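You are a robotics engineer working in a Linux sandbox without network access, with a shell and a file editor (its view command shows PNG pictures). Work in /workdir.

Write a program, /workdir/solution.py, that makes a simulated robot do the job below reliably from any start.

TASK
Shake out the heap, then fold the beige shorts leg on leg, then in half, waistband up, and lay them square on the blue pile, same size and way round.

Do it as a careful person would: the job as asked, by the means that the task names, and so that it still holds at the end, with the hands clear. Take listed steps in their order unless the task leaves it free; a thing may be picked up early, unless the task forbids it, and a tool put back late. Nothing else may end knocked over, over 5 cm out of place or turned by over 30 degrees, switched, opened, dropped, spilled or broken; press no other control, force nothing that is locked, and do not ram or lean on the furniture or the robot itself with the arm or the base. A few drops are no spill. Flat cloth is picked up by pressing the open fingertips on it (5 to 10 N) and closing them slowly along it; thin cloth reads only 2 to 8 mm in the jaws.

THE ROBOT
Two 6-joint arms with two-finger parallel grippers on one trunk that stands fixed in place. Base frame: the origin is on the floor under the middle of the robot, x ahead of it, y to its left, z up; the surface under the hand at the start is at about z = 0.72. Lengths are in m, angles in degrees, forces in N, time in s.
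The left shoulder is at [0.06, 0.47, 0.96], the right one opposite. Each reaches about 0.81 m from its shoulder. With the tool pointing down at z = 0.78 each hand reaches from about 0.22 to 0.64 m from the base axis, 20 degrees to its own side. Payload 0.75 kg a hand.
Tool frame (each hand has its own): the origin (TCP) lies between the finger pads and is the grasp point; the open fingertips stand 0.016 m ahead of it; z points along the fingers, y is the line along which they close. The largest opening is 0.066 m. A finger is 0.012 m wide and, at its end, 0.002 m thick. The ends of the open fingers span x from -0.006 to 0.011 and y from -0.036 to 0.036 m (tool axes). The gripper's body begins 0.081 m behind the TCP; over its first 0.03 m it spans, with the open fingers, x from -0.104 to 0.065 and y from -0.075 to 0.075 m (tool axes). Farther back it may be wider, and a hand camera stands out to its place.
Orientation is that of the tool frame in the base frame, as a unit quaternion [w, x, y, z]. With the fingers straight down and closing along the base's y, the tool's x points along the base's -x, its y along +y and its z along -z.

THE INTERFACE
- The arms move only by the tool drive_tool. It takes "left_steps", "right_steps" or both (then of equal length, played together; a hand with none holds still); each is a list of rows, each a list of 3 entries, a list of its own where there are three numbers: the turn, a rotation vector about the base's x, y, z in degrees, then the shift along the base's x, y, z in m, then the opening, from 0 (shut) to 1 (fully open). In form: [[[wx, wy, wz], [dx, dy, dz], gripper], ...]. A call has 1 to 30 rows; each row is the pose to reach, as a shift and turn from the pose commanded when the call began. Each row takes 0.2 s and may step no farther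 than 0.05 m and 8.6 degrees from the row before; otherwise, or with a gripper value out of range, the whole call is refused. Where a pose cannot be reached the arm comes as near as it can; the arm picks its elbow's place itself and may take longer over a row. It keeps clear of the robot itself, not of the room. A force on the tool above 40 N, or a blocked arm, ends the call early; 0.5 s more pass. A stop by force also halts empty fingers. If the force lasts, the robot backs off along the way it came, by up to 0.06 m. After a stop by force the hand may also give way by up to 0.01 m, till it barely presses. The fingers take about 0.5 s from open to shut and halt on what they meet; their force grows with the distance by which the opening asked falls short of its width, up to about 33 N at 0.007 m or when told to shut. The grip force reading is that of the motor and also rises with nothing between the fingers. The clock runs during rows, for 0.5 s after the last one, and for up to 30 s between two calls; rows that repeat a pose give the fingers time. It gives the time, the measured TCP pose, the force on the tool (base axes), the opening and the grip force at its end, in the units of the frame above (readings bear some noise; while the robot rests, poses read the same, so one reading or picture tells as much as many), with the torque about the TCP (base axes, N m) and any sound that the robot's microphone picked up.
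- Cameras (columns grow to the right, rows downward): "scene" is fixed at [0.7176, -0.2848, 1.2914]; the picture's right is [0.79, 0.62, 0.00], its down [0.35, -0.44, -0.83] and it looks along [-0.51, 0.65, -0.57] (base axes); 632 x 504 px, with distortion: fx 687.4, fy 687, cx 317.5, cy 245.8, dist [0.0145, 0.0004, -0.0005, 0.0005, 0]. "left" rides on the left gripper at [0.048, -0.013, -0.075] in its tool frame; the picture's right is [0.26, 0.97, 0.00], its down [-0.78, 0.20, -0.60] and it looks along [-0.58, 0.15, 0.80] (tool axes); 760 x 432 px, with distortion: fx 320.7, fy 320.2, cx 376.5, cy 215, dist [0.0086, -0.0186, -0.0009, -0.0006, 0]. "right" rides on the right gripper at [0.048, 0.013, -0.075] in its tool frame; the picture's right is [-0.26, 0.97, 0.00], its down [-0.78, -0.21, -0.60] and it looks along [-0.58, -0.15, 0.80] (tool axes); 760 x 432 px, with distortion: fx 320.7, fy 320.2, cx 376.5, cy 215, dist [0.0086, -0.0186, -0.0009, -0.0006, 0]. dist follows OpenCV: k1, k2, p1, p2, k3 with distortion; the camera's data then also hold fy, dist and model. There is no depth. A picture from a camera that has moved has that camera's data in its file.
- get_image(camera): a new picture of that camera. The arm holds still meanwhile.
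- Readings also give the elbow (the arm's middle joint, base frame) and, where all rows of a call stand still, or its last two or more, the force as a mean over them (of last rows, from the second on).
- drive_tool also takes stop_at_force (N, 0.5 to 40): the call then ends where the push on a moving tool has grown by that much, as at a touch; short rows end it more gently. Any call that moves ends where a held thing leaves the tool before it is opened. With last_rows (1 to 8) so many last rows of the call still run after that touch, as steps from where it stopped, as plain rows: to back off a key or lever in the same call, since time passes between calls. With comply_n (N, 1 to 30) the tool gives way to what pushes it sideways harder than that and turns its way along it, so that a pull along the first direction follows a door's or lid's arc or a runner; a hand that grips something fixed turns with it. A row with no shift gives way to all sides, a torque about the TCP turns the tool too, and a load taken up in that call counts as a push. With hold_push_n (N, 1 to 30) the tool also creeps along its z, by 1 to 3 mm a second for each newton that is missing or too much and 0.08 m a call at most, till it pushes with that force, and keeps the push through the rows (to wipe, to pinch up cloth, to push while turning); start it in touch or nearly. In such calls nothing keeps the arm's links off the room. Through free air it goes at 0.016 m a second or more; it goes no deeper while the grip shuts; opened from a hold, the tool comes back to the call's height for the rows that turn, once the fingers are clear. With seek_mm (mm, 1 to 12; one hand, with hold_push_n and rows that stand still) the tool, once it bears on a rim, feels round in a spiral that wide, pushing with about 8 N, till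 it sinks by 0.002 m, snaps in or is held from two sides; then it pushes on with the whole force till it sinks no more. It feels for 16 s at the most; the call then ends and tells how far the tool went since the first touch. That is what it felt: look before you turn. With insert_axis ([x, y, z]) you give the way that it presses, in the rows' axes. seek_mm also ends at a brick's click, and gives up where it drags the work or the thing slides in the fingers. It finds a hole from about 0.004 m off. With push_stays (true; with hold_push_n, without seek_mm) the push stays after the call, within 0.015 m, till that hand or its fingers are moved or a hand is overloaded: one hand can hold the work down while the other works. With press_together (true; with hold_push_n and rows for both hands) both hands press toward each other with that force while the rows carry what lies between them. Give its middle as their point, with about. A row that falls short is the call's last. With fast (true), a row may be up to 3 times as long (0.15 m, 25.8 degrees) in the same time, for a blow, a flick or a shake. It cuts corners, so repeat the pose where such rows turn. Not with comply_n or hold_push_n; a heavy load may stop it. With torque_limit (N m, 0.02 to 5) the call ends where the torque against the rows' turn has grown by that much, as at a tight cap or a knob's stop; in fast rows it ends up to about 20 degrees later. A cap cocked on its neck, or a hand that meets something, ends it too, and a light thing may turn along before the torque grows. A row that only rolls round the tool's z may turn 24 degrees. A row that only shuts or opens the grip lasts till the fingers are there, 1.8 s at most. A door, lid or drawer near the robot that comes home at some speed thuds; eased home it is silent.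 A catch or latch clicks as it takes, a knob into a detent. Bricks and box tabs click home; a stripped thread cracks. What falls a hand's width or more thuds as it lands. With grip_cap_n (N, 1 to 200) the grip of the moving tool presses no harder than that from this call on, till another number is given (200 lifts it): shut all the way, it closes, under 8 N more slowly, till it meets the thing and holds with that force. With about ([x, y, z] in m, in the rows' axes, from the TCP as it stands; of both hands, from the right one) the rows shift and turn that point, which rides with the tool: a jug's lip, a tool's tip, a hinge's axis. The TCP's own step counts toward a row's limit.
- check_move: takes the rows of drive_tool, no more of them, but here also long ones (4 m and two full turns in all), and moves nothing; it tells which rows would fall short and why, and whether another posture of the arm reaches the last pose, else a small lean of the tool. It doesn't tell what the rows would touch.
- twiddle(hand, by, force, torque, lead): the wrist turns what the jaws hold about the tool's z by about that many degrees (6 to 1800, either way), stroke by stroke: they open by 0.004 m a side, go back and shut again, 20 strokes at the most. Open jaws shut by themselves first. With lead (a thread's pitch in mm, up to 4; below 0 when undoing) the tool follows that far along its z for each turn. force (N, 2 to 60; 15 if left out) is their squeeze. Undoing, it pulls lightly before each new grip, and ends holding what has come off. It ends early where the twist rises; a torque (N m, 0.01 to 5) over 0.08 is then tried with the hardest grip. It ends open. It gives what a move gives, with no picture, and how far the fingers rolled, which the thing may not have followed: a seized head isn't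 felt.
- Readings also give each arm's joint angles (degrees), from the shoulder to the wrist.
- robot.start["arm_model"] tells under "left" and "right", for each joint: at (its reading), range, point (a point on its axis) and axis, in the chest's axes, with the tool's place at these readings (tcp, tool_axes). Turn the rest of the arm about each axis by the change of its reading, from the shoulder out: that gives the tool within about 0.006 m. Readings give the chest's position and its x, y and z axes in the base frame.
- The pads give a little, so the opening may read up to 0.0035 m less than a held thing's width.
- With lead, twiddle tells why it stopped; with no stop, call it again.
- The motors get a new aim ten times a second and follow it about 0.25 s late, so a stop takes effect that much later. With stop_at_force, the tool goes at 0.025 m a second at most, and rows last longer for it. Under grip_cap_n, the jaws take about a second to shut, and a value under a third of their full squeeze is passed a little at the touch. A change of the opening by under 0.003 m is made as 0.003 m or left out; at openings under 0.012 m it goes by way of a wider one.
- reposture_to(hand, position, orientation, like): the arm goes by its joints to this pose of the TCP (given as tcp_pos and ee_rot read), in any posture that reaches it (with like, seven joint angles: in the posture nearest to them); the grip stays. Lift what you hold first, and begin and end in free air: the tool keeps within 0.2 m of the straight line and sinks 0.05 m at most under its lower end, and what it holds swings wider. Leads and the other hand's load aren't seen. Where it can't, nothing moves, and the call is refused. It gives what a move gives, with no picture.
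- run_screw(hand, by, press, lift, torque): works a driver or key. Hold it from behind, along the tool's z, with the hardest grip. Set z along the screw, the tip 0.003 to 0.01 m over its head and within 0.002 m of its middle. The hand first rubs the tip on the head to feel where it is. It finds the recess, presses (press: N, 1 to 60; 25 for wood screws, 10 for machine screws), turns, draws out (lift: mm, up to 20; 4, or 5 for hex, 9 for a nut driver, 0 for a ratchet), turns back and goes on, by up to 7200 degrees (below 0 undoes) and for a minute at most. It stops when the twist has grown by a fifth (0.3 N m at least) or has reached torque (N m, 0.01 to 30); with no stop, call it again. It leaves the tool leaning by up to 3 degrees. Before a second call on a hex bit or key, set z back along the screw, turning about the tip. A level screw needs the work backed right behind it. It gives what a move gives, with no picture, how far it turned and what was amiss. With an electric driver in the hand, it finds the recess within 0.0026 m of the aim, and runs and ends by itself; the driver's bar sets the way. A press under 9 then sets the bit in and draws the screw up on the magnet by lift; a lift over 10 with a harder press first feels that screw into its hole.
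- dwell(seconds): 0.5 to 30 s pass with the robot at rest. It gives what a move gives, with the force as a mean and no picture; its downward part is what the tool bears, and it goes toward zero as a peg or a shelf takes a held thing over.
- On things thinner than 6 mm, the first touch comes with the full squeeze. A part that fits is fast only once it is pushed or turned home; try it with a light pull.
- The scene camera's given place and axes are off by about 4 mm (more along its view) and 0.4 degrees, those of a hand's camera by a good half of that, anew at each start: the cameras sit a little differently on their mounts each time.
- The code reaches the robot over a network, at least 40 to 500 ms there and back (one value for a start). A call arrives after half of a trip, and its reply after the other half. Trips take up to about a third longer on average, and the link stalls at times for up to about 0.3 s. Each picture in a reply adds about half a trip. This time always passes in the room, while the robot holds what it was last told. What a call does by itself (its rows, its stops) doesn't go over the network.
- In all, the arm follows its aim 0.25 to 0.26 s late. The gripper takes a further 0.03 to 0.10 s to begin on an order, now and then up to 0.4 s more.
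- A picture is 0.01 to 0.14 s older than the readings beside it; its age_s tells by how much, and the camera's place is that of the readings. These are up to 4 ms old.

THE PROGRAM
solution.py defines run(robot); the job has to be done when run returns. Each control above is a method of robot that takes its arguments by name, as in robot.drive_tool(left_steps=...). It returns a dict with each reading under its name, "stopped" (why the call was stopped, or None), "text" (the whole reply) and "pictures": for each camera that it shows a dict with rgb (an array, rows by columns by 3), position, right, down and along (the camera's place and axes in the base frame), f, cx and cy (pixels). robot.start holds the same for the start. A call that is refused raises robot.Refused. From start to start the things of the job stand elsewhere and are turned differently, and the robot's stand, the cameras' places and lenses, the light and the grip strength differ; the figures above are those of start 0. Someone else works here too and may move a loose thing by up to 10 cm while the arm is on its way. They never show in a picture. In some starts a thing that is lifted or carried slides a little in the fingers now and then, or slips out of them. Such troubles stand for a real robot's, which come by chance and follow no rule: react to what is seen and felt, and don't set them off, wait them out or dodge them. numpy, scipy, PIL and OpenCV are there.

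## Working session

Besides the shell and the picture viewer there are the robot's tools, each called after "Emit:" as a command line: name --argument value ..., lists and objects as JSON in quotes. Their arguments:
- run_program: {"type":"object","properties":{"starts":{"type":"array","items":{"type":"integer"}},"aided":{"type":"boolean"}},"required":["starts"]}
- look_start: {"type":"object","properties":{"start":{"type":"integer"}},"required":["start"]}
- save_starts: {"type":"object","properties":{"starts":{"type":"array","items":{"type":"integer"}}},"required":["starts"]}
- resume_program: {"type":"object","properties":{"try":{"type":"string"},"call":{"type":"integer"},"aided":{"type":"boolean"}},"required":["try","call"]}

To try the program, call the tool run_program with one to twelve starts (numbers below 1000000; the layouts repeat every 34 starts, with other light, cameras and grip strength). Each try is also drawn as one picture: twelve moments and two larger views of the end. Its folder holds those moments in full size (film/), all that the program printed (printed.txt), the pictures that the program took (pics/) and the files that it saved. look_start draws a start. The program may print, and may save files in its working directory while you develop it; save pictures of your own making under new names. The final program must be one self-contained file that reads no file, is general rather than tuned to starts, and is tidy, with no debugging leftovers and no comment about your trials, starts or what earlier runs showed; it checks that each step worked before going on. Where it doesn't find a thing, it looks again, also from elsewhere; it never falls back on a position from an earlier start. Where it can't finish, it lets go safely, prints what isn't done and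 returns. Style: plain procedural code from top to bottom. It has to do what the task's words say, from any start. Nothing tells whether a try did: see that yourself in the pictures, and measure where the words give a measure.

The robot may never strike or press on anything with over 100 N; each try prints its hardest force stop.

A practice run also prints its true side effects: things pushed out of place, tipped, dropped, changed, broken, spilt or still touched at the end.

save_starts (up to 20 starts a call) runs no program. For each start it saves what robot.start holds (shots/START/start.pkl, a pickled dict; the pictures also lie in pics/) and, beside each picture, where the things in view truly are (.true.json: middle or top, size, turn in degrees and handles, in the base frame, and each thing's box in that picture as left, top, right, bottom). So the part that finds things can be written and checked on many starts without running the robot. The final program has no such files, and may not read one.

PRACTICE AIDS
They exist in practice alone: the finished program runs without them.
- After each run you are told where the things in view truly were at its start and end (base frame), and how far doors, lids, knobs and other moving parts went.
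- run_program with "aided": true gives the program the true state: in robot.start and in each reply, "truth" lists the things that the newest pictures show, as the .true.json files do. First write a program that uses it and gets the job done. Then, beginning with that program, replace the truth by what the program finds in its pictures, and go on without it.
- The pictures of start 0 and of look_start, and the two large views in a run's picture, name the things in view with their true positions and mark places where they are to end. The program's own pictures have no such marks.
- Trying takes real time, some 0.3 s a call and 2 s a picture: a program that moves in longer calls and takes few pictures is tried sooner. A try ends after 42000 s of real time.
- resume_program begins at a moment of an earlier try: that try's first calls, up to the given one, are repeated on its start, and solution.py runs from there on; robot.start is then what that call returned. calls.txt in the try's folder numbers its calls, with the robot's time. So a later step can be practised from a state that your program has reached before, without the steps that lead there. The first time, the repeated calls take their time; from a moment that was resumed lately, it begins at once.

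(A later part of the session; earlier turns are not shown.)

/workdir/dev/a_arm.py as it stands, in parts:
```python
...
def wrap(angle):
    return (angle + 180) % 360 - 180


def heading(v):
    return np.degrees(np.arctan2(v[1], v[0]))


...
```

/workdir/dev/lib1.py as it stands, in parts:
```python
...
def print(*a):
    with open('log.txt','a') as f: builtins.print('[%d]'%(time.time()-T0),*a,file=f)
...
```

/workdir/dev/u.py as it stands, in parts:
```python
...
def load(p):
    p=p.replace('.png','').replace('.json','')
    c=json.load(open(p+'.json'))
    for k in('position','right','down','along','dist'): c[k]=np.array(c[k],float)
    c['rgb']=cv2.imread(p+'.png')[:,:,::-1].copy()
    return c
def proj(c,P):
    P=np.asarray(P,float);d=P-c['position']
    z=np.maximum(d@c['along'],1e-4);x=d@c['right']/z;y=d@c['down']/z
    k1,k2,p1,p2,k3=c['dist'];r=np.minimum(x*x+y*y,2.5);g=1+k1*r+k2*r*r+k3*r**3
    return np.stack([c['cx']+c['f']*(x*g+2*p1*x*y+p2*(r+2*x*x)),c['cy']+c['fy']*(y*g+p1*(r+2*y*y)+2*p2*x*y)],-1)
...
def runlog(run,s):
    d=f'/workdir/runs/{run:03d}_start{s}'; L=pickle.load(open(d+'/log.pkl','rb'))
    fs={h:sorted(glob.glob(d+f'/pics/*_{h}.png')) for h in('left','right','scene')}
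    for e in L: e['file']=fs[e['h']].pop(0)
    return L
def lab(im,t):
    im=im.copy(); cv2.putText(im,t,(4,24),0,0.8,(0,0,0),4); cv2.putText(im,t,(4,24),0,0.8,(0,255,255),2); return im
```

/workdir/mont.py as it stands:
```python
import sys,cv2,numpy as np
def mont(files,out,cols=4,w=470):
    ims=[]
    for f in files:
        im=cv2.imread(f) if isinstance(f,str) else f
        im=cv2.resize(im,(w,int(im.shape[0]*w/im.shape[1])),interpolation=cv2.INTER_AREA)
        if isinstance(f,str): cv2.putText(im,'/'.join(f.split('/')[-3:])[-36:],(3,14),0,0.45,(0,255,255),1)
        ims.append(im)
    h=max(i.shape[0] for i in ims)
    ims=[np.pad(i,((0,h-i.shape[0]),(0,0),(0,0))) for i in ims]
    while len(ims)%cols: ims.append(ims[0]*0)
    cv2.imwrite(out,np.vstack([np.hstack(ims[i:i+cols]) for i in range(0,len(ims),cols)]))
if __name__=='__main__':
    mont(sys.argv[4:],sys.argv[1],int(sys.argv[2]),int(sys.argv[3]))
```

```bash
cd /workdir; cat dev/devlib.py dev/ids.py | cut -c1-400; cat dev/e13.py; cat dev/mock.py; cat dev/show.py dev/t_top.py dev/lg.sh
```

```text
import time,pickle,warnings
warnings.filterwarnings('ignore')
T0=time.time(); TR={}; LOG=[]; D={'tag':'survey'}
def note(*a):
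    with open('log.txt','a') as f: print('[%d|%.1f]'%(time.time()-T0,S['reply']['time_s']),*[np.round(x,3).tolist() if isinstance(x,(np.ndarray,float)) else x for x in a],file=f)
def report(tag,hands=HANDS):
    r=S['reply']
    for h in hands:
        m=measured(h); note(tag,h,m[0],'err',np.round((m[0]-S[h][0])*1000).astype(int),'r',np.round(np.degrees((S[h][1].inv()*m[1]).as_rotvec()),1),'Fz',r[h+'_force'][2],'w',r[h+'_width']*1000,'g',r[h+'_grasp_force'])
def absorb(r):
    for t in r.get('truth',[]) or []:
        if t['name'].startswith('folded') and t['centre'][2]<0.745: continue
        TR[t['name']]=t
def truth(tag=''):
    t=TR.get('beige shorts')
    if t: note('  TRUTH',tag,t['own_corners'],'neck',t['neck'],'top',t['top_z'],'open',t['lies_open'],{k:v for k,v in t.items() if k not in('name','box','own_corners','neck','centre','top_z','lies_open','corners')} or '',t['corners'] if tag in('folded','end') else '')
    return t
def tag(t): D['tag']=t
def record(h,r,tag=None):
    absorb(r)
    LOG.append(dict(h=h,tag=tag or D['tag'],truth=dict(TR),t=S['reply']['time_s'],reply={k:v for k,v in S['reply'].items() if k not in('pictures','text','truth')}))
    pickle.dump(LOG,open('log.pkl','wb'))
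    pickle.dump({k:v for k,v in S.items() if k in('fit','near','room','pile','middle','hints')},open('state.pkl','wb'))
def snap(h,tag):
    r=S['robot'].get_image(camera=h); record(h,r,tag); return truth(tag) if any(t['name']=='beige shorts' for t in r.get('truth') or []) else None
def dev_start():
    robot=S['robot']
    for h in HANDS+('scene',): record(h,robot.start,'start')
    n=which(robot); D['v']=v=STARTS.index(n) if n in STARTS else 0; D['n']=n; globals().update(variant(v)); note('start',n,variant(v))
def dev_corner(corners,idx,every=None,held=None):
    t=TR.get('beige shorts')
    def miss(c): return min(np.linalg.norm(c['point']-t['own_corners'][i][:2]) for i in idx) if t else 0
    truth(D['tag'])
    for c in (corners if every is None else every)[:6]: note('   corner','*' if miss(c)<.033 else ' ',c['point'],round(c['angle']),'round',round(roundness(c),1),'runs',np.array(c['runs']),'span',0. if held is None else float(np.linalg.norm(at(c['point'],TABLE)-held)))
    if corners and miss(corners[0])>0.033: note('VISION WRONG',corners[0]['point'])
    return [c for c in corners if miss(c)<=0.033]
IDS={0: [0.489, 0.3494, 0.9781, 0.3521, -0.0114, 0.9536], 1: [0.4051, 0.2709, 1.0404, 0.3494, -0.0486, 1.0137], 2: [0.2767, 0.0831, 1.0737, 0.3754, -0.1812, 1.0002], 3: [0.3349, 0.11, 1.0106, 0.3862, -0.1552, 0.9796], 4: [0.3287, 0.1291, 1.0426, 0.2659, -0.1121, 1.0723], 5: [0.3354, 0.1096, 1.025, 0.3162, -0.1575, 1.0653], 6: [0.3431, 0.3385, 0.9776, 0.3514, -0.0222, 0.9541], 7: [0.3524, 0.332, 1.
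def which(robot):
    v=np.array(robot.start['left_tcp_pos']+robot.start['right_tcp_pos'])
    return min(IDS,key=lambda i:np.linalg.norm(v-IDS[i]))
STARTS=[0,1,6,8,12,14,10,21,3,5,17,27]
WR=[(140,-35),(100,-35),(-160,-60)]
def variant(v): return dict(DRAG=(-70,-50)[v%2],VEER=(35,70)[v//2%2],WRISTS=(WR*2)[v//4:v//4+3],TILT=(9,15,21)[v%3],SPLAY=(0.0,0.025)[v//3%2],FLING=(0.3,0.22)[v//2%2],GRAB=('diag','side','edge','fold')[v%4],LIFT=(0.06,0.06,0.09)[v//4],STEER=(0,12,6)[v//4])
def dev_stack():
    move({h:[way(S[h][0]+0.04*UP,rows=2)] for h in HANDS}); t=snap('right','stack')
    if not t or min(t['own_corners'][2][2],t['own_corners'][3][2])>0.75: return True
    note('STACK FAILED'); move({h:[way(S[h][0]-[-0.005,0,0.07],rows=3)] for h in HANDS}); release(HANDS,towards(180)); return False
def dev_bite(cloth,tip,corner):
    D['out']={'diag':135,'side':135,'edge':90,'fold':180}[GRAB]; out=towards(D['out'])
    if GRAB=='diag': return edge_bite('left',tip,out,[45],0.042)
    if GRAB=='side':
        p=tip-0.022*out; return [p,p,pinch_tool('left',[p],[-45])]
    if GRAB=='edge': return edge_bite('left',edge_point(cloth,corner+[0.055,0],out),out,[0],0.045)
    if GRAB=='fold': return edge_bite('left',edge_point(cloth,corner-[0,0.04],out),out,[90,-90],0.042)
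def dev_watch(ways):
    n=len(ways)//3
    for k in range(2):
        move({'left':ways[:n]}); del ways[:n]; snap('scene','carry')
def dev_look(name):
    tag(name); views=look({'left':S['pile'][:2]},0.56,(SWING,0),['right']); truth('end'); tag('x'); return views
def dev_end(pile):
    box=fit_box(pile)
    for k,angle in enumerate((-135,45)):
        views=dev_look('end' if k==0 else 'check')
        kinds=np.array([top_view(v,TABLE+PILE_HEIGHT+0.008) for v in views])
        found=blobs(morph((kinds==TAN).any(0)&~np.isin(kinds,(BLUE,GREY_BLUE,GREEN)).any(0)&morph(pile,cv2.MORPH_DILATE,0.004),cv2.MORPH_OPEN,0.006))
        if not found: return
        cloth=found[0]; a=angle+box[4]; have,want=tip_of(cloth,a),tip_of(pile,a); note('fix',angle,have,want)
        if np.linalg.norm(have-want)<0.02: continue
        yaws=sorted([wrap(a+90),wrap(a-90)],key=abs)
        if pinch({'left':edge_bite('left',have,towards(a),yaws,0.04)},cloth|~morph(pile,cv2.MORPH_DILATE,0.004)&box_mask(S['fit']['board']),TABLE+PILE_HEIGHT):
            p=S['left'][0]-0.032*UP
            move({'left':[way(p),way(p+at(want-have,0),step=0.02)]},hold=1); release(['left'],towards(a))
    dev_look('check')
    tool=orient(box[4]); p=touch_point(box[:2]+turn_z(box[4]).apply([-0.03,0.03,0])[:2],tool,TABLE+PILE_HEIGHT+0.01)
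    move({'left':[way(p+0.12*UP,tool,1,0.11,by_joints=True),way(p+0.02*UP)]})
    move({'left':[way(p,rows=2)]},hold=3,hold_push_n=4,insert_axis=[0,0,-1]); report('slide0',['left'])
    move({'left':[way(p+[0.04,0,0],turn_z(20)*tool,rows=6)]},hold_push_n=4,insert_axis=[0,0,-1]); report('slide1',['left'])
    move({'left':[way(S['left'][0]+0.12*UP)]}); dev_look('check')
import sys,pickle,json,numpy as np,os,time
from scipy.spatial.transform import Rotation as Rot
sys.path.insert(0,'/workdir/dev')
import lib0
from u import runlog,load
class R:
    class Refused(Exception): pass
    def __init__(s,n):
        s.start=pickle.load(open(f'/workdir/shots/{n}/start.pkl','rb')); s.r=dict(s.start); s.n=n; s.L=[e for e in runlog(9,n) if e['tag']=='survey']
        s.c={h:(np.array(s.r[h+'_tcp_pos']),Rot.from_quat(np.roll(s.r[h+'_ee_rot'],-1))) for h in('left','right')}; s.t=time.time()
    def drive_tool(s,fast=False,**k):
        r=dict(s.r); n=0
        if time.time()-s.t>1.2: print('   compute',round(time.time()-s.t,1),g['D']['tag'])
        assert not (fast and 'hold_push_n' in k)
        for h in('left','right'):
            rows=k.get(h+'_steps')
            if rows is None: continue
            assert 1<=len(rows)<=30 and n in(0,len(rows)); n=len(rows)
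            p0,R0=s.c[h];pp,RR=p0,R0;bad=0
            for w,d,gr in rows:
                p=p0+d;Q=Rot.from_rotvec(np.radians(w))*R0
                assert np.linalg.norm(p-pp)<=(0.15 if fast else 0.05) and np.degrees((Q*RR.inv()).magnitude())<=(25.8 if fast else 8.6)
                if not lib0.ok(h,p,Q) and not bad: print(s.n,'t',round(r['time_s'],1),g['D']['tag'],'unreach',h,p.round(3),lib0.ik(h,p,Q));bad=1
                pp,RR=p,Q
            if 'hold_push_n' in k: p=p-[0,0,0.003]
            s.c[h]=(p-[0,0,0.005*('hold_push_n' in k)],Q)
            r[h+'_tcp_pos']=p.tolist();r[h+'_ee_rot']=lib0.r2q(Q);r[h+'_width']=max(gr*0.066,0.004)
        if s.L: r.update({k:v for k,v in s.L[0]['reply'].items() if 'joint' in k})
        r['time_s']+=0.2*n+0.7;s.r=r;s.t=time.time();return dict(r)
    def get_image(s,camera):
        if s.L: s.last=s.L.pop(0)
        s.r['time_s']+=0.3
        return {'pictures':{camera:load(s.last['file'])},'truth':[]}
def fake(g):
    real=g['find_cloth']; rp=g['find_pile']; S=g['S']; A=np.array
    def find_cloth(views):
        t=g['D']['tag']
        if t=='survey': g['KEEP']=real(views[-2:]); return real(views)
        if t=='heap':
            w=A(r.last['truth']['beige shorts']['own_corners'][3][:2]); sg=1 if w[0]>S['middle'][0] else -1; w=w+sg*0.016*g['towards'](18)
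            P=[w,w+sg*.15*g['towards'](153),w+sg*.21*g['towards'](198),w+sg*.15*g['towards'](243)]; S['hints']=[w]
        if t=='fan': h=S['hints'][0]; P=[h,h+[-.3,-.02],h+[-.31,.2],h+[-.1,.15]]
        if t=='cone': P=[[.27,.4],[.42,.08],[.3,-.12],[.2,.1]]
        if t=='flat': a,b=S['hints']; P=[a,b,b+[.04,0],b+[.25,-.07],b+[.44,-.07],a+[.44,.07],a+[.25,.07],a+[.04,0]]; g['AB']=a,b
        if t=='leg': a,b=g['AB']; a=(a+b)/2; P=[a,b,b+[.04,0],b+[.25,-.07],b+[.44,-.07],a+[.44,.2],a+[.1,0]]
        if t=='folded': b=S['hints'][0]; P=[b,b+[0,.19],b+[-.27,.19],b+[-.27,-.1],b+[-.1,-.1]]
        m=g['polygon_mask'](A(P)); return m,~m
    g['find_cloth']=find_cloth; g['cloth_shift']=lambda *a:np.zeros(2); g['find_pile']=lambda v:rp(v) if g['D']['tag']=='survey' else g['box_mask'](S['pile'])
    g['settle']=lambda v:v
os.chdir('/workdir/tmp')
for n in map(int,sys.argv[1:]):
    if os.path.exists('log.txt'): os.remove('log.txt')
    g={};exec(compile(open('/workdir/solution.py').read(),'/workdir/solution.py','exec'),g); r=R(n); fake(g); g['run'](r); print(n,'time',round(r.r['time_s']),g['D']['tag']); os.system('grep -E "no tool" log.txt')
import sys;sys.path.insert(0,'/workdir/dev')
from u import *
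run=int(sys.argv[1]); starts=map(int,sys.argv[2].split(',')); want=sys.argv[3].split(','); ims=[]
for s in starts:
    for e in runlog(run,s):
        if e['tag'] in want or e['tag']+':'+e['h'][0] in want:
            im=cv2.imread(e['file'])
            if e['h']=='scene': im=np.pad(cv2.resize(im,(542,432)),((0,0),(0,218),(0,0)))
            else: im=im[::-1,::-1]
            ims.append(lab(im,'%d %s %s %.0f'%(s,e['tag'],e['h'][0],e['t'])))
mont(ims,'/workdir/tmp/a.png',int(sys.argv[4]),int(sys.argv[5]))
from t_base import *
run=int(sys.argv[1]); want=sys.argv[3].split(','); box=list(map(float,sys.argv[4].split(','))); ims=[]
for s in map(int,sys.argv[2].split(',')):
    L=runlog(run,s); S['fit']=pickle.load(open(f'/workdir/runs/{run:03d}_start{s}/state.pkl','rb'))['fit']; groups=[]; last=None
    for e in L:
        if e['tag'] in want and e['h']!='scene':
            if e['tag']!=last: groups.append([])
            groups[-1].append(e)
        last=e['tag']
    for g in groups:
        W=[settle(V(e)) for e in g]; z=0.77 if g[0]['tag'] in('end','pile','check') else 0.726; im=rgbmap(W,z); t=g[-1]['truth'].get('beige shorts'); c=np.array(t['centre'][:2])
        if z>.75: c=np.array(g[-1]['truth']['pile board']['centre'][:2])
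        for i,p in enumerate(t['own_corners']): cv2.circle(im,cp(p),4,[(255,255,0),(0,255,255),(255,0,0),(255,0,255)][i],1)
        ims.append(lab(cv2.resize(pic(np.pad(im,((0,200),(0,200),(0,0))),max(c[0]-box[0],.08),max(c[0]-box[0],.08)+2*box[0],c[1]-box[1],c[1]+box[1]),(int(box[1]*2000),int(box[0]*2000))),'%d %s %.0f'%(s,g[0]['tag'],g[0]['t'])))
mont(ims,'/workdir/tmp/a.png',int(sys.argv[5]),int(sys.argv[6]))
#!/bin/bash
# usage: lg.sh run start [grep]
grep -E "${3:-.}" runs/$1_start$2/log.txt | sed -E 's/, /,/g; s/\[[0-9]+\|/[/; s/\b0\././g; s/ \(the readings.*//; s/the commanded pose is now.*//; s/ err \[[^]]*\]//; s/ Fz [-.0-9]*//' | cut -c1-${4:-170}
```

```bash
cd /workdir/dev; ls ../runs | cut -d_ -f1 | uniq -c; python3 t_top.py 16 0,1,6,8 heap 0.22,0.22 2 600
```

```text
      1 002
      1 004
      1 005
      3 006
     12 007
     12 008
     12 009
      1 010
      1 011
     12 012
      1 013
     12 014
     12 015
     12 016
```

View /workdir/tmp/a.png

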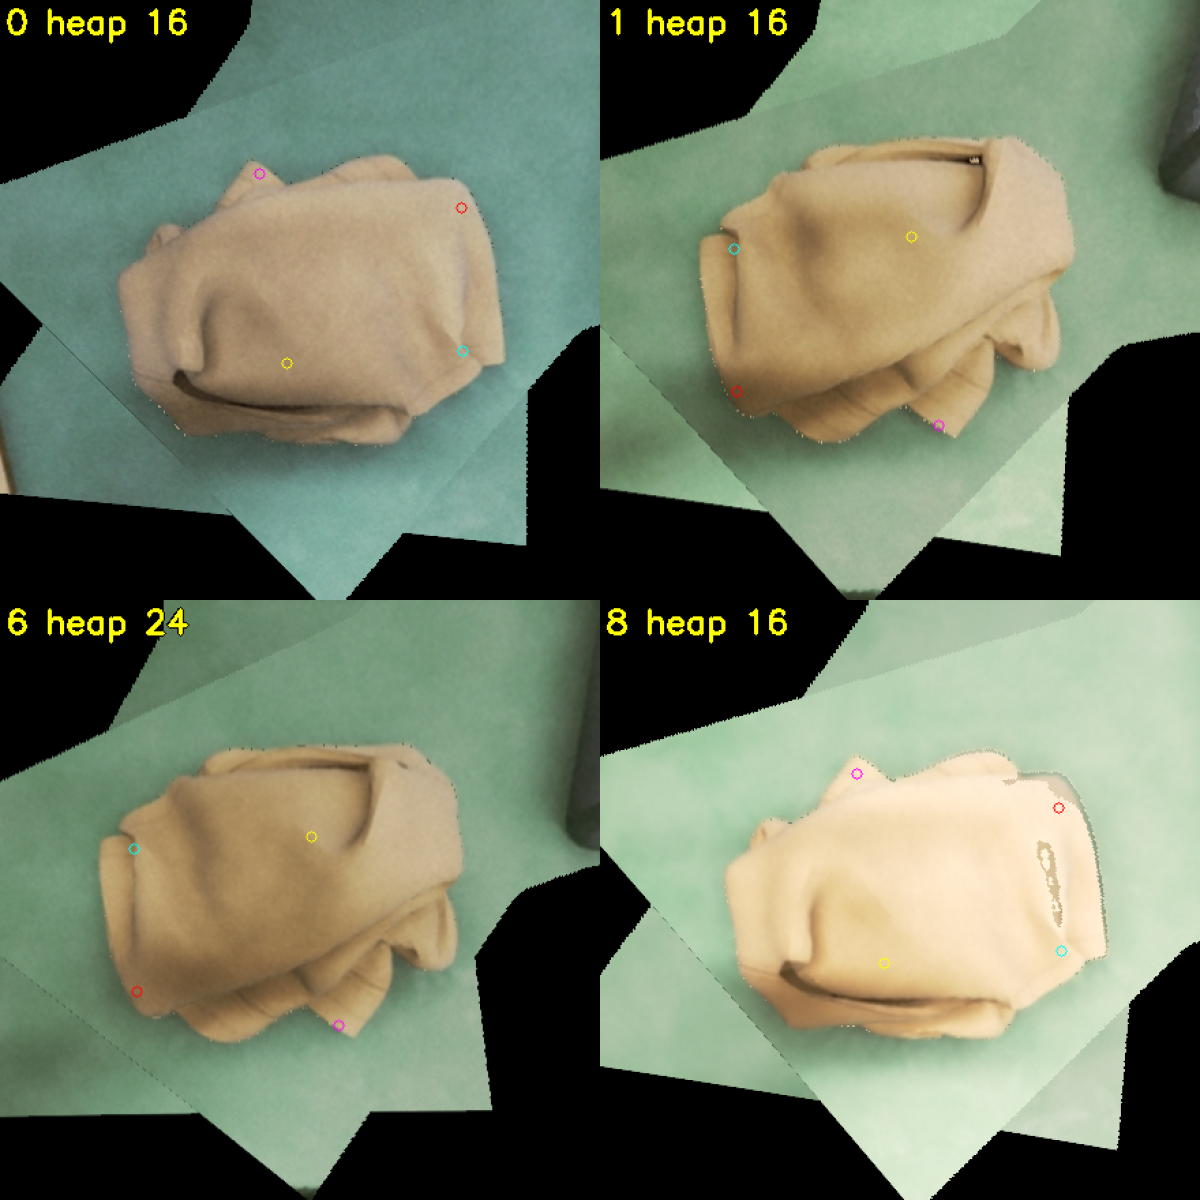

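```bash
cd /workdir; python3 - <<'E'
import sys;sys.path.insert(0,'dev')
from u import *
for run in (6,7,8,9,14,15,16):
    try:
        L=runlog(run,0); print(run,[(e['tag'],e['h'][0]) for e in L if e['tag'] not in('start','survey')])
    except Exception as ex: print(run,ex)
E
cat dev/u.py | head -40
```

```text
6 tuple indices must be integers or slices, not str
7 [Errno 2] No such file or directory: '/workdir/runs/007_start0/log.pkl'
8 [Errno 2] No such file or directory: '/workdir/runs/008_start0/log.pkl'
9 [('heap', 'l'), ('hover', 'l'), ('hang', 's'), ('fan', 'r'), ('fan', 's'), ('hover', 'r'), ('spread', 's'), ('flat', 'l'), ('flat', 'r'), ('flat', 's'), ('hover', 'l'), ('leg', 'l'), ('leg', 'r'), ('leg', 's'), ('hover', 'r'), ('hover', 'l'), ('half', 's'), ('z', 's'), ('folded', 'l'), ('folded', 'r'), ('folded', 's'), ('folded1', 'l'), ('hover', 'l'), ('carry', 'r'), ('carry', 's'), ('end', 'l'), ('end', 'r')]
14 [('heap', 'l'), ('heap', 'l'), ('hover', 'l'), ('hang', 's'), ('fan', 'r'), ('fan', 'r'), ('hang', 's'), ('fan', 'r'), ('fan', 'r'), ('hang', 's'), ('fan', 'r'), ('fan', 'r'), ('heap', 'l'), ('heap', 'l'), ('heap', 'l'), ('heap', 'l'), ('heap', 'l'), ('heap', 'l'), ('heap', 'l'), ('heap', 'l')]
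15 [('heap', 'l'), ('heap', 'l'), ('hover', 'l'), ('hang', 's'), ('drag', 's'), ('fan', 'r'), ('fan', 'r'), ('hang', 's'), ('drag', 's'), ('fan', 'r'), ('fan', 'r'), ('hang', 's'), ('drag', 's'), ('fan', 'r'), ('fan', 'r'), ('hang', 's'), ('drag', 's'), ('fan', 'r'), ('fan', 'r')]
16 [('heap', 'l'), ('heap', 'l'), ('hover', 'l'), ('hang', 's'), ('drag', 's'), ('fan', 'r'), ('fan', 'r'), ('hang', 's'), ('drag', 's'), ('fan', 'r'), ('fan', 'r'), ('hang', 's'), ('cone', 'r'), ('cone', 'r')]
import json,cv2,numpy as np,glob,sys
sys.path.insert(0,'/workdir')
from mont import mont
def load(p):
    p=p.replace('.png','').replace('.json','')
    c=json.load(open(p+'.json'))
    for k in('position','right','down','along','dist'): c[k]=np.array(c[k],float)
    c['rgb']=cv2.imread(p+'.png')[:,:,::-1].copy()
    return c
def proj(c,P):
    P=np.asarray(P,float);d=P-c['position']
    z=np.maximum(d@c['along'],1e-4);x=d@c['right']/z;y=d@c['down']/z
    k1,k2,p1,p2,k3=c['dist'];r=np.minimum(x*x+y*y,2.5);g=1+k1*r+k2*r*r+k3*r**3
    return np.stack([c['cx']+c['f']*(x*g+2*p1*x*y+p2*(r+2*x*x)),c['cy']+c['fy']*(y*g+p1*(r+2*y*y)+2*p2*x*y)],-1)
def unproj(c,uv,z):
    K=np.array([[c['f'],0,c['cx']],[0,c['fy'],c['cy']],[0,0,1]])
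    n=cv2.undistortPoints(np.array(uv,float).reshape(-1,1,2),K,c['dist']).reshape(-1,2)
    d=n[:,:1]*c['right']+n[:,1:]*c['down']+c['along']
    return c['position']+d*((z-c['position'][2])/d[:,2])[:,None]
def ortho(c,z=0.72,x0=0.1,x1=1.0,y0=-0.6,y1=1.1,s=0.002,grid=True):
    X,Y=np.meshgrid(np.arange(x1,x0,-s),np.arange(y1,y0,-s),indexing='ij')
    uv=proj(c,np.stack([X,Y,X*0+z],-1)).astype(np.float32)
    im=cv2.remap(c['rgb'][:,:,::-1],uv[...,0],uv[...,1],cv2.INTER_LINEAR)
    if grid:
        for x in np.arange(np.ceil(x0*10),x1*10):
            for y in np.arange(np.ceil(y0*10),y1*10):
                cv2.drawMarker(im,(int(round((y1-y/10)/s)),int(round((x1-x/10)/s))),(0,0,255),0,5)
            cv2.putText(im,'%.1f'%(x/10),(0,int((x1-x/10)/s)),0,0.4,(0,255,255))
        for y in np.arange(np.ceil(y0*10),y1*10): cv2.putText(im,'%.1f'%(y/10),(int((y1-y/10)/s)-8,im.shape[0]-4),0,0.4,(0,255,255))
    return im
import pickle
def runlog(run,s):
    d=f'/workdir/runs/{run:03d}_start{s}'; L=pickle.load(open(d+'/log.pkl','rb'))
    fs={h:sorted(glob.glob(d+f'/pics/*_{h}.png')) for h in('left','right','scene')}
    for e in L: e['file']=fs[e['h']].pop(0)
    return L
def lab(im,t):
    im=im.copy(); cv2.putText(im,t,(4,24),0,0.8,(0,0,0),4); cv2.putText(im,t,(4,24),0,0.8,(0,255,255),2); return im
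```

```bash
cd /workdir; ls runs | grep -E "^01[456]" | tr '\n' ' '; python3 - <<'E'
import sys;sys.path.insert(0,'dev')
from u import *
import os
ims=[]
for d in sorted(glob.glob('runs/016_*')):
    s=int(d.split('start')[1]); L=runlog(16,s)
    e=[e for e in L if e['tag']=='hang'][0]; c=load(e['file']); im=cv2.imread(e['file'])
    t=e['truth']['beige shorts']
    for i,p in enumerate(t['own_corners']): cv2.circle(im,tuple(int(v) for v in proj(c,p)),6,[(0,255,255),(255,255,0),(0,0,255),(255,0,255)][i],2)
    ims.append(lab(im,'%d'%s)); print(s,c['position'].round(2),np.round(np.array(t['own_corners'])-e['reply']['left_tcp_pos'],2).tolist())
mont(ims,'tmp/a.png',4,400)
e=[e for e in runlog(16,0) if e['tag']=='heap'][0]; print(e['truth']['beige shorts'])
E
```

```text
014_start0 014_start1 014_start10 014_start12 014_start14 014_start17 014_start21 014_start27 014_start3 014_start5 014_start6 014_start8 015_start0 015_start1 015_start10 015_start12 015_start14 015_start17 015_start21 015_start27 015_start3 015_start5 015_start6 015_start8 016_start0 016_start1 016_start10 016_start12 016_start14 016_start17 016_start21 016_start27 016_start3 016_start5 016_start6 016_start8 0 [ 0.72 -0.28  1.29] [[0.05, -0.11, -0.47], [-0.07, 0.04, -0.68], [-0.08, -0.09, -0.36], [0.01, -0.01, -0.01]]
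1 [0.7  0.11 1.47] [[0.09, 0.03, -0.44], [-0.03, -0.11, -0.63], [0.07, -0.09, -0.32], [0.03, -0.01, -0.02]]
10 [0.79 0.34 1.31] [[0.06, 0.06, -0.47], [-0.02, -0.11, -0.65], [0.11, -0.04, -0.33], [0.04, 0.01, -0.04]]
12 [ 0.76 -0.01  1.43] [[0.08, 0.04, -0.45], [-0.01, -0.08, -0.65], [0.07, -0.09, -0.33], [0.03, -0.01, -0.01]]
14 [-0.12  0.47  1.27] [[0.09, 0.03, -0.45], [-0.07, -0.09, -0.64], [0.11, -0.09, -0.32], [0.03, 0.0, -0.03]]
17 [0.68 0.19 1.44] [[-0.06, 0.04, -0.47], [0.11, -0.01, -0.66], [0.08, 0.07, -0.34], [0.01, 0.01, -0.03]]
21 [0.21 0.77 1.37] [[0.0, 0.06, -0.45], [-0.0, -0.1, -0.64], [0.1, -0.02, -0.34], [0.02, -0.01, -0.02]]
27 [0.72 0.18 1.41] [[-0.03, 0.05, -0.46], [0.11, -0.03, -0.64], [0.09, 0.05, -0.32], [0.02, 0.0, -0.02]]
3 [ 0.81 -0.26  1.31] [[0.0, 0.07, -0.45], [-0.04, -0.09, -0.64], [0.07, -0.08, -0.33], [-0.0, -0.02, -0.01]]
5 [ 0.82 -0.33  1.25] [[0.02, 0.06, -0.44], [-0.06, -0.09, -0.63], [0.06, -0.07, -0.33], [0.02, -0.0, -0.01]]
6 [-0.16  0.49  1.26] [[0.09, 0.01, -0.44], [-0.04, -0.14, -0.63], [0.07, -0.11, -0.32], [0.03, -0.0, -0.02]]
8 [ 0.7  -0.33  1.28] [[0.06, 0.01, -0.45], [-0.03, -0.12, -0.63], [0.05, -0.11, -0.31], [0.01, -0.01, -0.0]]
{'name': 'beige shorts', 'centre': [0.449, 0.131, 0.753], 'corners': [[0.356, 0.205, 0.754], [0.411, -0.018, 0.722], [0.53, 0.007, 0.723], [0.503, 0.236, 0.721]], 'top_z': 0.835, 'own_corners': [[0.403, 0.141, 0.721], [0.412, 0.012, 0.721], [0.517, 0.013, 0.726], [0.542, 0.161, 0.722]], 'lies_open': 0.18, 'neck': [0.469, 0.055, 0.721]}
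```

View /workdir/tmp/a.png

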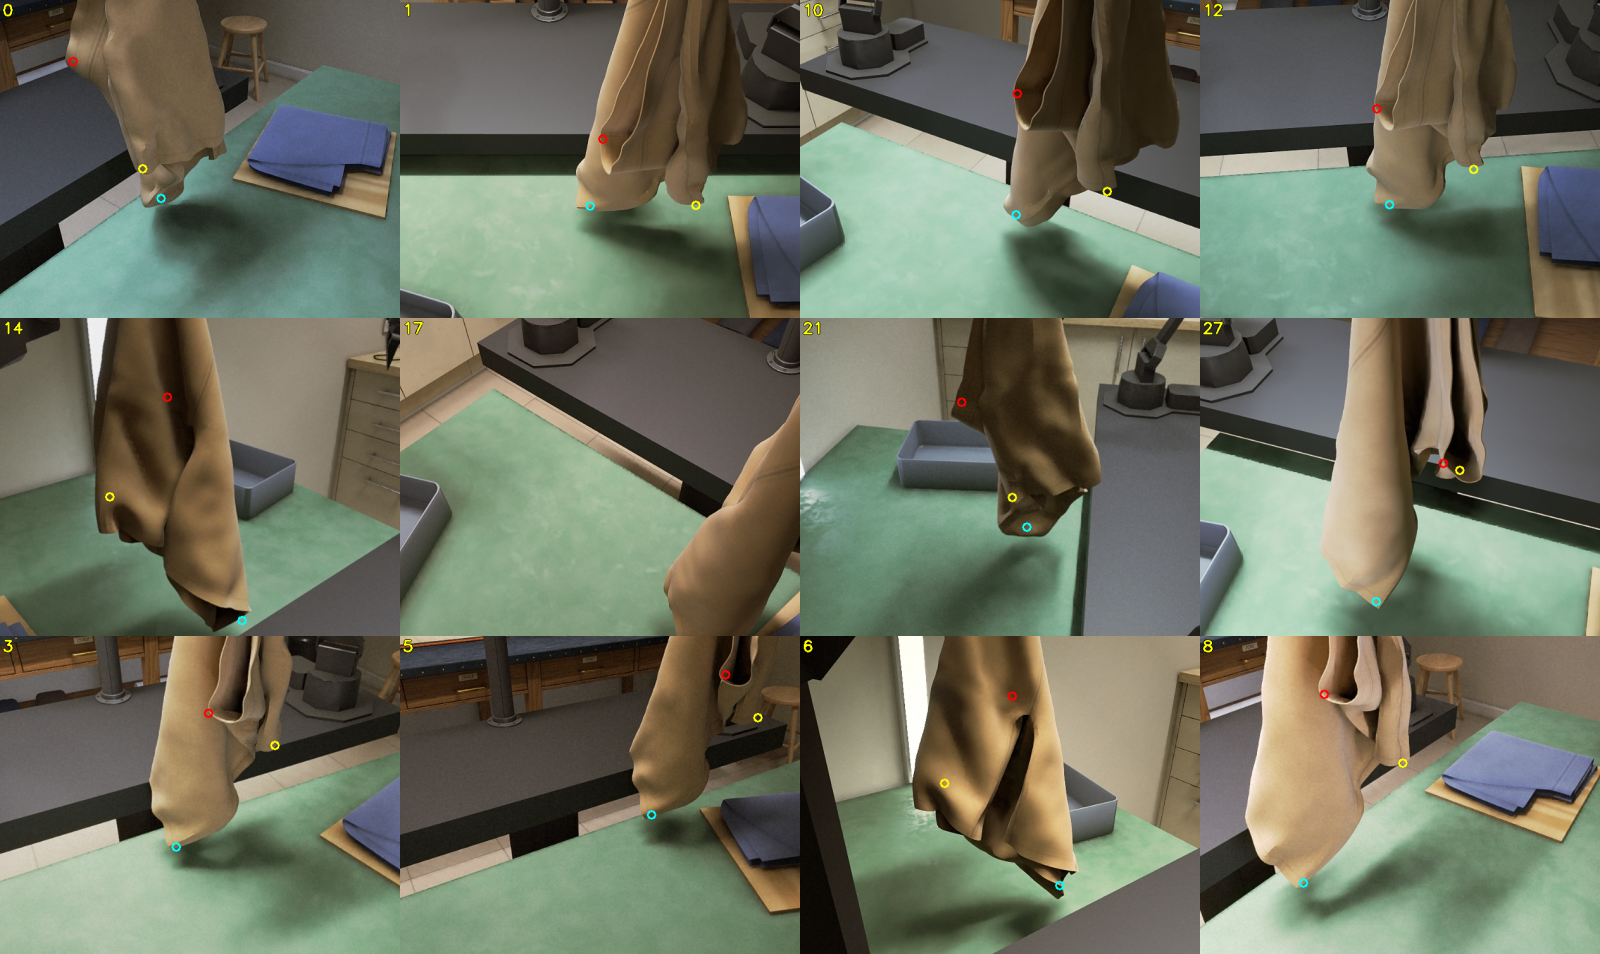

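```bash
cd /workdir/dev; cat t_base.py | head -30; cat > t_w.py <<'E'
from t_base import *
import glob
rows=[]
for run in map(int,sys.argv[1].split(',')):
  for d in sorted(glob.glob(f'/workdir/runs/{run:03d}_*')):
    s=int(d.split('start')[1]); L=runlog(run,s); k=0
    for e in L:
        if e['tag']=='hang' and 'beige shorts' in e['truth']:
            r=e['reply']; c=np.array(e['truth']['beige shorts']['own_corners']); w,x,y,z=r['left_ee_rot']; R=Rot.from_quat([x,y,z,w])
            if c[3][2]<1.2: continue
            d2=c[2]-c[3]; d1=c[0]-c[3]; d3=c[1]-c[3]; tz=R.apply([0,0,1]); tx=R.apply([-1,0,0])
            rows.append((round(r['left_joint angles'][6]),run,s,k,'lean %d to %d'%(np.degrees(np.arccos(-tz[2])),heading(tz)),'in az %d el %d'%(heading(tx),np.degrees(np.arcsin(tx[2]))),'W2 az %d r %.2f dz %.2f'%(heading(d2),np.hypot(*d2[:2]),d2[2]),'H1 %d %.2f'%(wrap(heading(d1)-heading(d2)),np.hypot(*d1[:2])),'H2 %d %.2f'%(wrap(heading(d3)-heading(d2)),np.hypot(*d3[:2])))); k+=1
for r in sorted(rows):
    if r[3]<=int(sys.argv[2]): print(*r)
E
python3 t_w.py 9,12,14,15,16 0
```

```text
import sys,time;sys.path.insert(0,'/workdir/dev')
from u import *
import os
for f in ('a_arm','b_see','c_find'):
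    if os.path.exists(f'/workdir/dev/{f}.py'): exec(compile(open(f'/workdir/dev/{f}.py').read(),f'/workdir/dev/{f}.py','exec'))
def note(*a): pass
np.set_printoptions(precision=2,suppress=True,linewidth=220,legacy='1.25')
def V(e):
    S['reply']=e['reply']; v=make_view(e['h'],load(e['file'])); v['tag']=e['tag']; v['truth']=e['truth']; return v
def setup(run,s,fresh=False):
    L=runlog(run,s); f=f'/workdir/tmp/fit_{run}_{s}.pkl'
    if os.path.exists(f) and not fresh: S['fit']=pickle.load(open(f,'rb')); return L
    W=[V(e) for e in L if e['tag'] in('start','survey')]; t=time.time()
    S['fit']={'table':guess_table(W),'scene':np.zeros(6),'left':np.zeros(12),'right':np.zeros(12)}; t0=S['fit']['table'].copy()
    calibrate(W,(0.15,0.08,0.04)); S['fit']['board']=b0=guess_board(W,fit_box(find_pile(W))); calibrate(W,(0.04,0.02))
    b=[e for e in L if e['tag']=='survey'][-1]['truth'].get('pile board'); B=S['fit']['board']
    if b: print(s,'%.1fs'%(time.time()-t),'table',S['fit']['table'].round(3),'init',((t0-S['fit']['table'])[:4]*1000).round(),'board0',((b0[:2]-b['centre'][:2])*1000).round(),'err',((B[:2]-b['centre'][:2])*1000).round(),(B[2:4]*1000).round(),round((B[4]-b['yaw']+45)%90-45,1))
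    pickle.dump(S['fit'],open(f,'wb')); return L
def pic(im,x0,x1,y0,y1,k=2):
    a,b=np.round(to_cell([[x0,y0],[x1,y1]])).astype(int); a=np.maximum(a,0)
    return np.ascontiguousarray(im[a[1]*k:b[1]*k,a[0]*k:b[0]*k].transpose(1,0,2)[::-1,::-1,::-1])
def rgbmap(W,z,k=2):
    rows,cols=np.mgrid[0:MAP_SHAPE[0]*k,0:MAP_SHAPE[1]*k]/k; P=np.dstack([to_table(np.dstack([cols,rows])),np.full(rows.shape,z)]).astype(np.float32); out=np.zeros(P.shape,np.uint8)
    for v in W[::-1]:
        uv=project(v,P).astype(np.float32); m=cv2.remap(v['kind'],uv,None,0,borderValue=HIDDEN); m=(m!=HIDDEN)&((m!=0)|(out.sum(2)==0)); out[m]=cv2.remap(v['rgb'],uv,None,1)[m]
    return out
def cp(p,k=2): return tuple(np.round(to_cell(p)*k).astype(int).tolist())
def poly(im,P,col,k=2,closed=True): cv2.polylines(im,[np.int32(np.round(to_cell(P)*k))],closed,col,1)
-121 12 6 0 lean 60 to -28 in az -135 el -27 W2 az -57 r 0.12 dz -0.32 H1 98 0.08 H2 -44 0.10
-118 12 1 0 lean 62 to -33 in az -137 el -24 W2 az -126 r 0.11 dz -0.32 H1 93 0.08 H2 -22 0.07
-118 12 21 0 lean 63 to -33 in az -135 el -24 W2 az -32 r 0.12 dz -0.32 H1 83 0.08 H2 -84 0.11
-114 12 14 0 lean 63 to -38 in az -138 el -19 W2 az -71 r 0.12 dz -0.31 H1 99 0.06 H2 -95 0.14
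-111 12 0 0 lean 66 to -36 in az -135 el -19 W2 az -106 r 0.11 dz -0.32 H1 115 0.07 H2 -93 0.14
-111 16 3 0 lean 72 to -55 in az -153 el -23 W2 az -42 r 0.09 dz -0.32 H1 127 0.09 H2 -73 0.08
-110 12 10 0 lean 69 to -42 in az -138 el -17 W2 az -13 r 0.10 dz -0.29 H1 91 0.05 H2 174 0.10
-110 12 27 0 lean 71 to -45 in az -141 el -15 W2 az 15 r 0.08 dz -0.30 H1 131 0.05 H2 -172 0.12
-109 12 5 0 lean 70 to -43 in az -140 el -19 W2 az -36 r 0.10 dz -0.32 H1 133 0.08 H2 -45 0.11
-109 16 0 0 lean 66 to -52 in az -149 el -16 W2 az -136 r 0.12 dz -0.35 H1 70 0.10 H2 -80 0.09
-109 16 12 0 lean 73 to -53 in az -150 el -22 W2 az -61 r 0.10 dz -0.32 H1 104 0.07 H2 -53 0.08
-108 12 12 0 lean 69 to -38 in az -136 el -19 W2 az -31 r 0.09 dz -0.31 H1 100 0.07 H2 -94 0.10
-108 12 17 0 lean 70 to -46 in az -142 el -15 W2 az 4 r 0.10 dz -0.31 H1 111 0.08 H2 -22 0.07
-106 12 3 0 lean 69 to -42 in az -139 el -18 W2 az -61 r 0.09 dz -0.32 H1 131 0.07 H2 -88 0.10
-106 12 8 0 lean 68 to -39 in az -137 el -18 W2 az -43 r 0.09 dz -0.32 H1 122 0.07 H2 -84 0.09
-106 14 1 0 lean 66 to -85 in az -162 el 27 W2 az 14 r 0.10 dz -0.29 H1 88 0.07 H2 -69 0.12
-105 14 5 0 lean 67 to -83 in az -162 el 23 W2 az -102 r 0.10 dz -0.31 H1 136 0.06 H2 -63 0.12
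-104 9 27 0 lean 75 to -48 in az -141 el -11 W2 az -9 r 0.11 dz -0.30 H1 82 0.05 H2 177 0.09
-104 14 21 0 lean 68 to -77 in az -155 el 27 W2 az -49 r 0.11 dz -0.32 H1 107 0.06 H2 -79 0.13
-103 9 6 0 lean 75 to -48 in az -141 el -11 W2 az -41 r 0.13 dz -0.29 H1 60 0.05 H2 -117 0.14
-103 14 6 0 lean 66 to -85 in az -161 el 28 W2 az 40 r 0.11 dz -0.30 H1 103 0.07 H2 -64 0.11
-103 14 8 0 lean 66 to -82 in az -159 el 27 W2 az -28 r 0.10 dz -0.29 H1 83 0.06 H2 -164 0.14
-103 14 12 0 lean 66 to -81 in az -158 el 26 W2 az -35 r 0.11 dz -0.31 H1 98 0.06 H2 -58 0.11
-103 14 14 0 lean 70 to -86 in az -165 el 28 W2 az -128 r 0.09 dz -0.30 H1 100 0.05 H2 -39 0.14
-102 9 14 0 lean 75 to -48 in az -141 el -12 W2 az -59 r 0.13 dz -0.31 H1 66 0.06 H2 -109 0.15
-102 14 0 0 lean 69 to -83 in az -161 el 29 W2 az -26 r 0.10 dz -0.30 H1 101 0.06 H2 -130 0.12
-102 14 17 0 lean 69 to -85 in az -164 el 27 W2 az 0 r 0.08 dz -0.32 H1 134 0.10 H2 -32 0.07
-101 14 3 0 lean 64 to -83 in az -160 el 25 W2 az -96 r 0.09 dz -0.31 H1 151 0.06 H2 -79 0.13
-101 14 10 0 lean 70 to -83 in az -162 el 28 W2 az 11 r 0.08 dz -0.29 H1 97 0.06 H2 -65 0.11
-101 14 27 0 lean 70 to -86 in az -165 el 27 W2 az 46 r 0.12 dz -0.30 H1 89 0.07 H2 -64 0.12
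-65 16 5 0 lean 58 to -44 in az -121 el 20 W2 az -55 r 0.08 dz -0.32 H1 138 0.07 H2 -75 0.11
-64 15 5 0 lean 61 to -39 in az -117 el 21 W2 az -32 r 0.08 dz -0.31 H1 135 0.08 H2 -69 0.11
-64 15 27 0 lean 62 to -45 in az -119 el 26 W2 az 58 r 0.11 dz -0.30 H1 93 0.08 H2 -70 0.10
-63 15 1 0 lean 59 to -40 in az -116 el 22 W2 az -34 r 0.09 dz -0.31 H1 107 0.07 H2 -68 0.13
-63 16 1 0 lean 56 to -44 in az -119 el 21 W2 az -65 r 0.10 dz -0.30 H1 99 0.07 H2 -52 0.12
-63 16 17 0 lean 59 to -47 in az -122 el 24 W2 az 43 r 0.10 dz -0.31 H1 111 0.08 H2 -55 0.10
-63 16 27 0 lean 71 to -59 in az -138 el 28 W2 az 33 r 0.08 dz -0.30 H1 108 0.07 H2 -53 0.10
-62 15 6 0 lean 60 to -40 in az -115 el 23 W2 az 49 r 0.11 dz -0.30 H1 110 0.07 H2 -47 0.10
-62 15 17 0 lean 62 to -43 in az -119 el 25 W2 az 4 r 0.08 dz -0.32 H1 112 0.08 H2 -54 0.09
-62 16 6 0 lean 57 to -44 in az -118 el 22 W2 az -72 r 0.11 dz -0.29 H1 85 0.05 H2 -44 0.15
-61 15 3 0 lean 59 to -37 in az -114 el 20 W2 az 1 r 0.09 dz -0.32 H1 131 0.10 H2 -71 0.07
-61 15 10 0 lean 63 to -43 in az -118 el 27 W2 az -11 r 0.12 dz -0.29 H1 76 0.07 H2 -94 0.13
-61 15 14 0 lean 61 to -45 in az -118 el 28 W2 az 58 r 0.08 dz -0.29 H1 94 0.06 H2 -96 0.12
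-61 16 10 0 lean 60 to -47 in az -121 el 26 W2 az -35 r 0.09 dz -0.29 H1 105 0.05 H2 -79 0.13
-61 16 14 0 lean 58 to -49 in az -121 el 27 W2 az -51 r 0.12 dz -0.29 H1 77 0.06 H2 -85 0.15
-59 15 8 0 lean 61 to -38 in az -114 el 23 W2 az 0 r 0.12 dz -0.29 H1 89 0.06 H2 -60 0.13
-59 15 12 0 lean 63 to -37 in az -114 el 23 W2 az 4 r 0.10 dz -0.31 H1 105 0.06 H2 -68 0.13
-59 16 8 0 lean 70 to -52 in az -133 el 25 W2 az -67 r 0.11 dz -0.31 H1 91 0.06 H2 -42 0.11
-58 15 0 0 lean 62 to -41 in az -115 el 27 W2 az 9 r 0.11 dz -0.29 H1 63 0.06 H2 -159 0.13
-58 15 21 0 lean 63 to -44 in az -118 el 28 W2 az -29 r 0.09 dz -0.32 H1 112 0.07 H2 -59 0.10
-58 16 21 0 lean 63 to -49 in az -123 el 28 W2 az -11 r 0.08 dz -0.32 H1 117 0.07 H2 -92 0.09
-14 9 17 0 lean 76 to -48 in az -92 el 72 W2 az 12 r 0.08 dz -0.31 H1 91 0.07 H2 -30 0.09
-13 9 1 0 lean 77 to -48 in az -92 el 72 W2 az 143 r 0.11 dz -0.29 H1 89 0.08 H2 -106 0.12
79 9 3 0 lean 77 to -46 in az 40 el 12 W2 az -40 r 0.08 dz -0.06 H1 21 0.03 H2 -126 0.08
119 9 5 0 lean 76 to -46 in az 50 el -28 W2 az -29 r 0.09 dz -0.05 H1 76 0.06 H2 -126 0.06
121 9 0 0 lean 76 to -46 in az 51 el -28 W2 az -119 r 0.11 dz -0.30 H1 142 0.09 H2 -38 0.08
121 9 8 0 lean 76 to -46 in az 51 el -28 W2 az -36 r 0.08 dz -0.28 H1 171 0.02 H2 -158 0.12
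167 9 21 0 lean 75 to -47 in az 90 el -70 W2 az -20 r 0.13 dz -0.26 H1 55 0.06 H2 -124 0.12
169 9 12 0 lean 76 to -46 in az 89 el -70 W2 az -36 r 0.07 dz -0.30 H1 123 0.08 H2 -55 0.07
```

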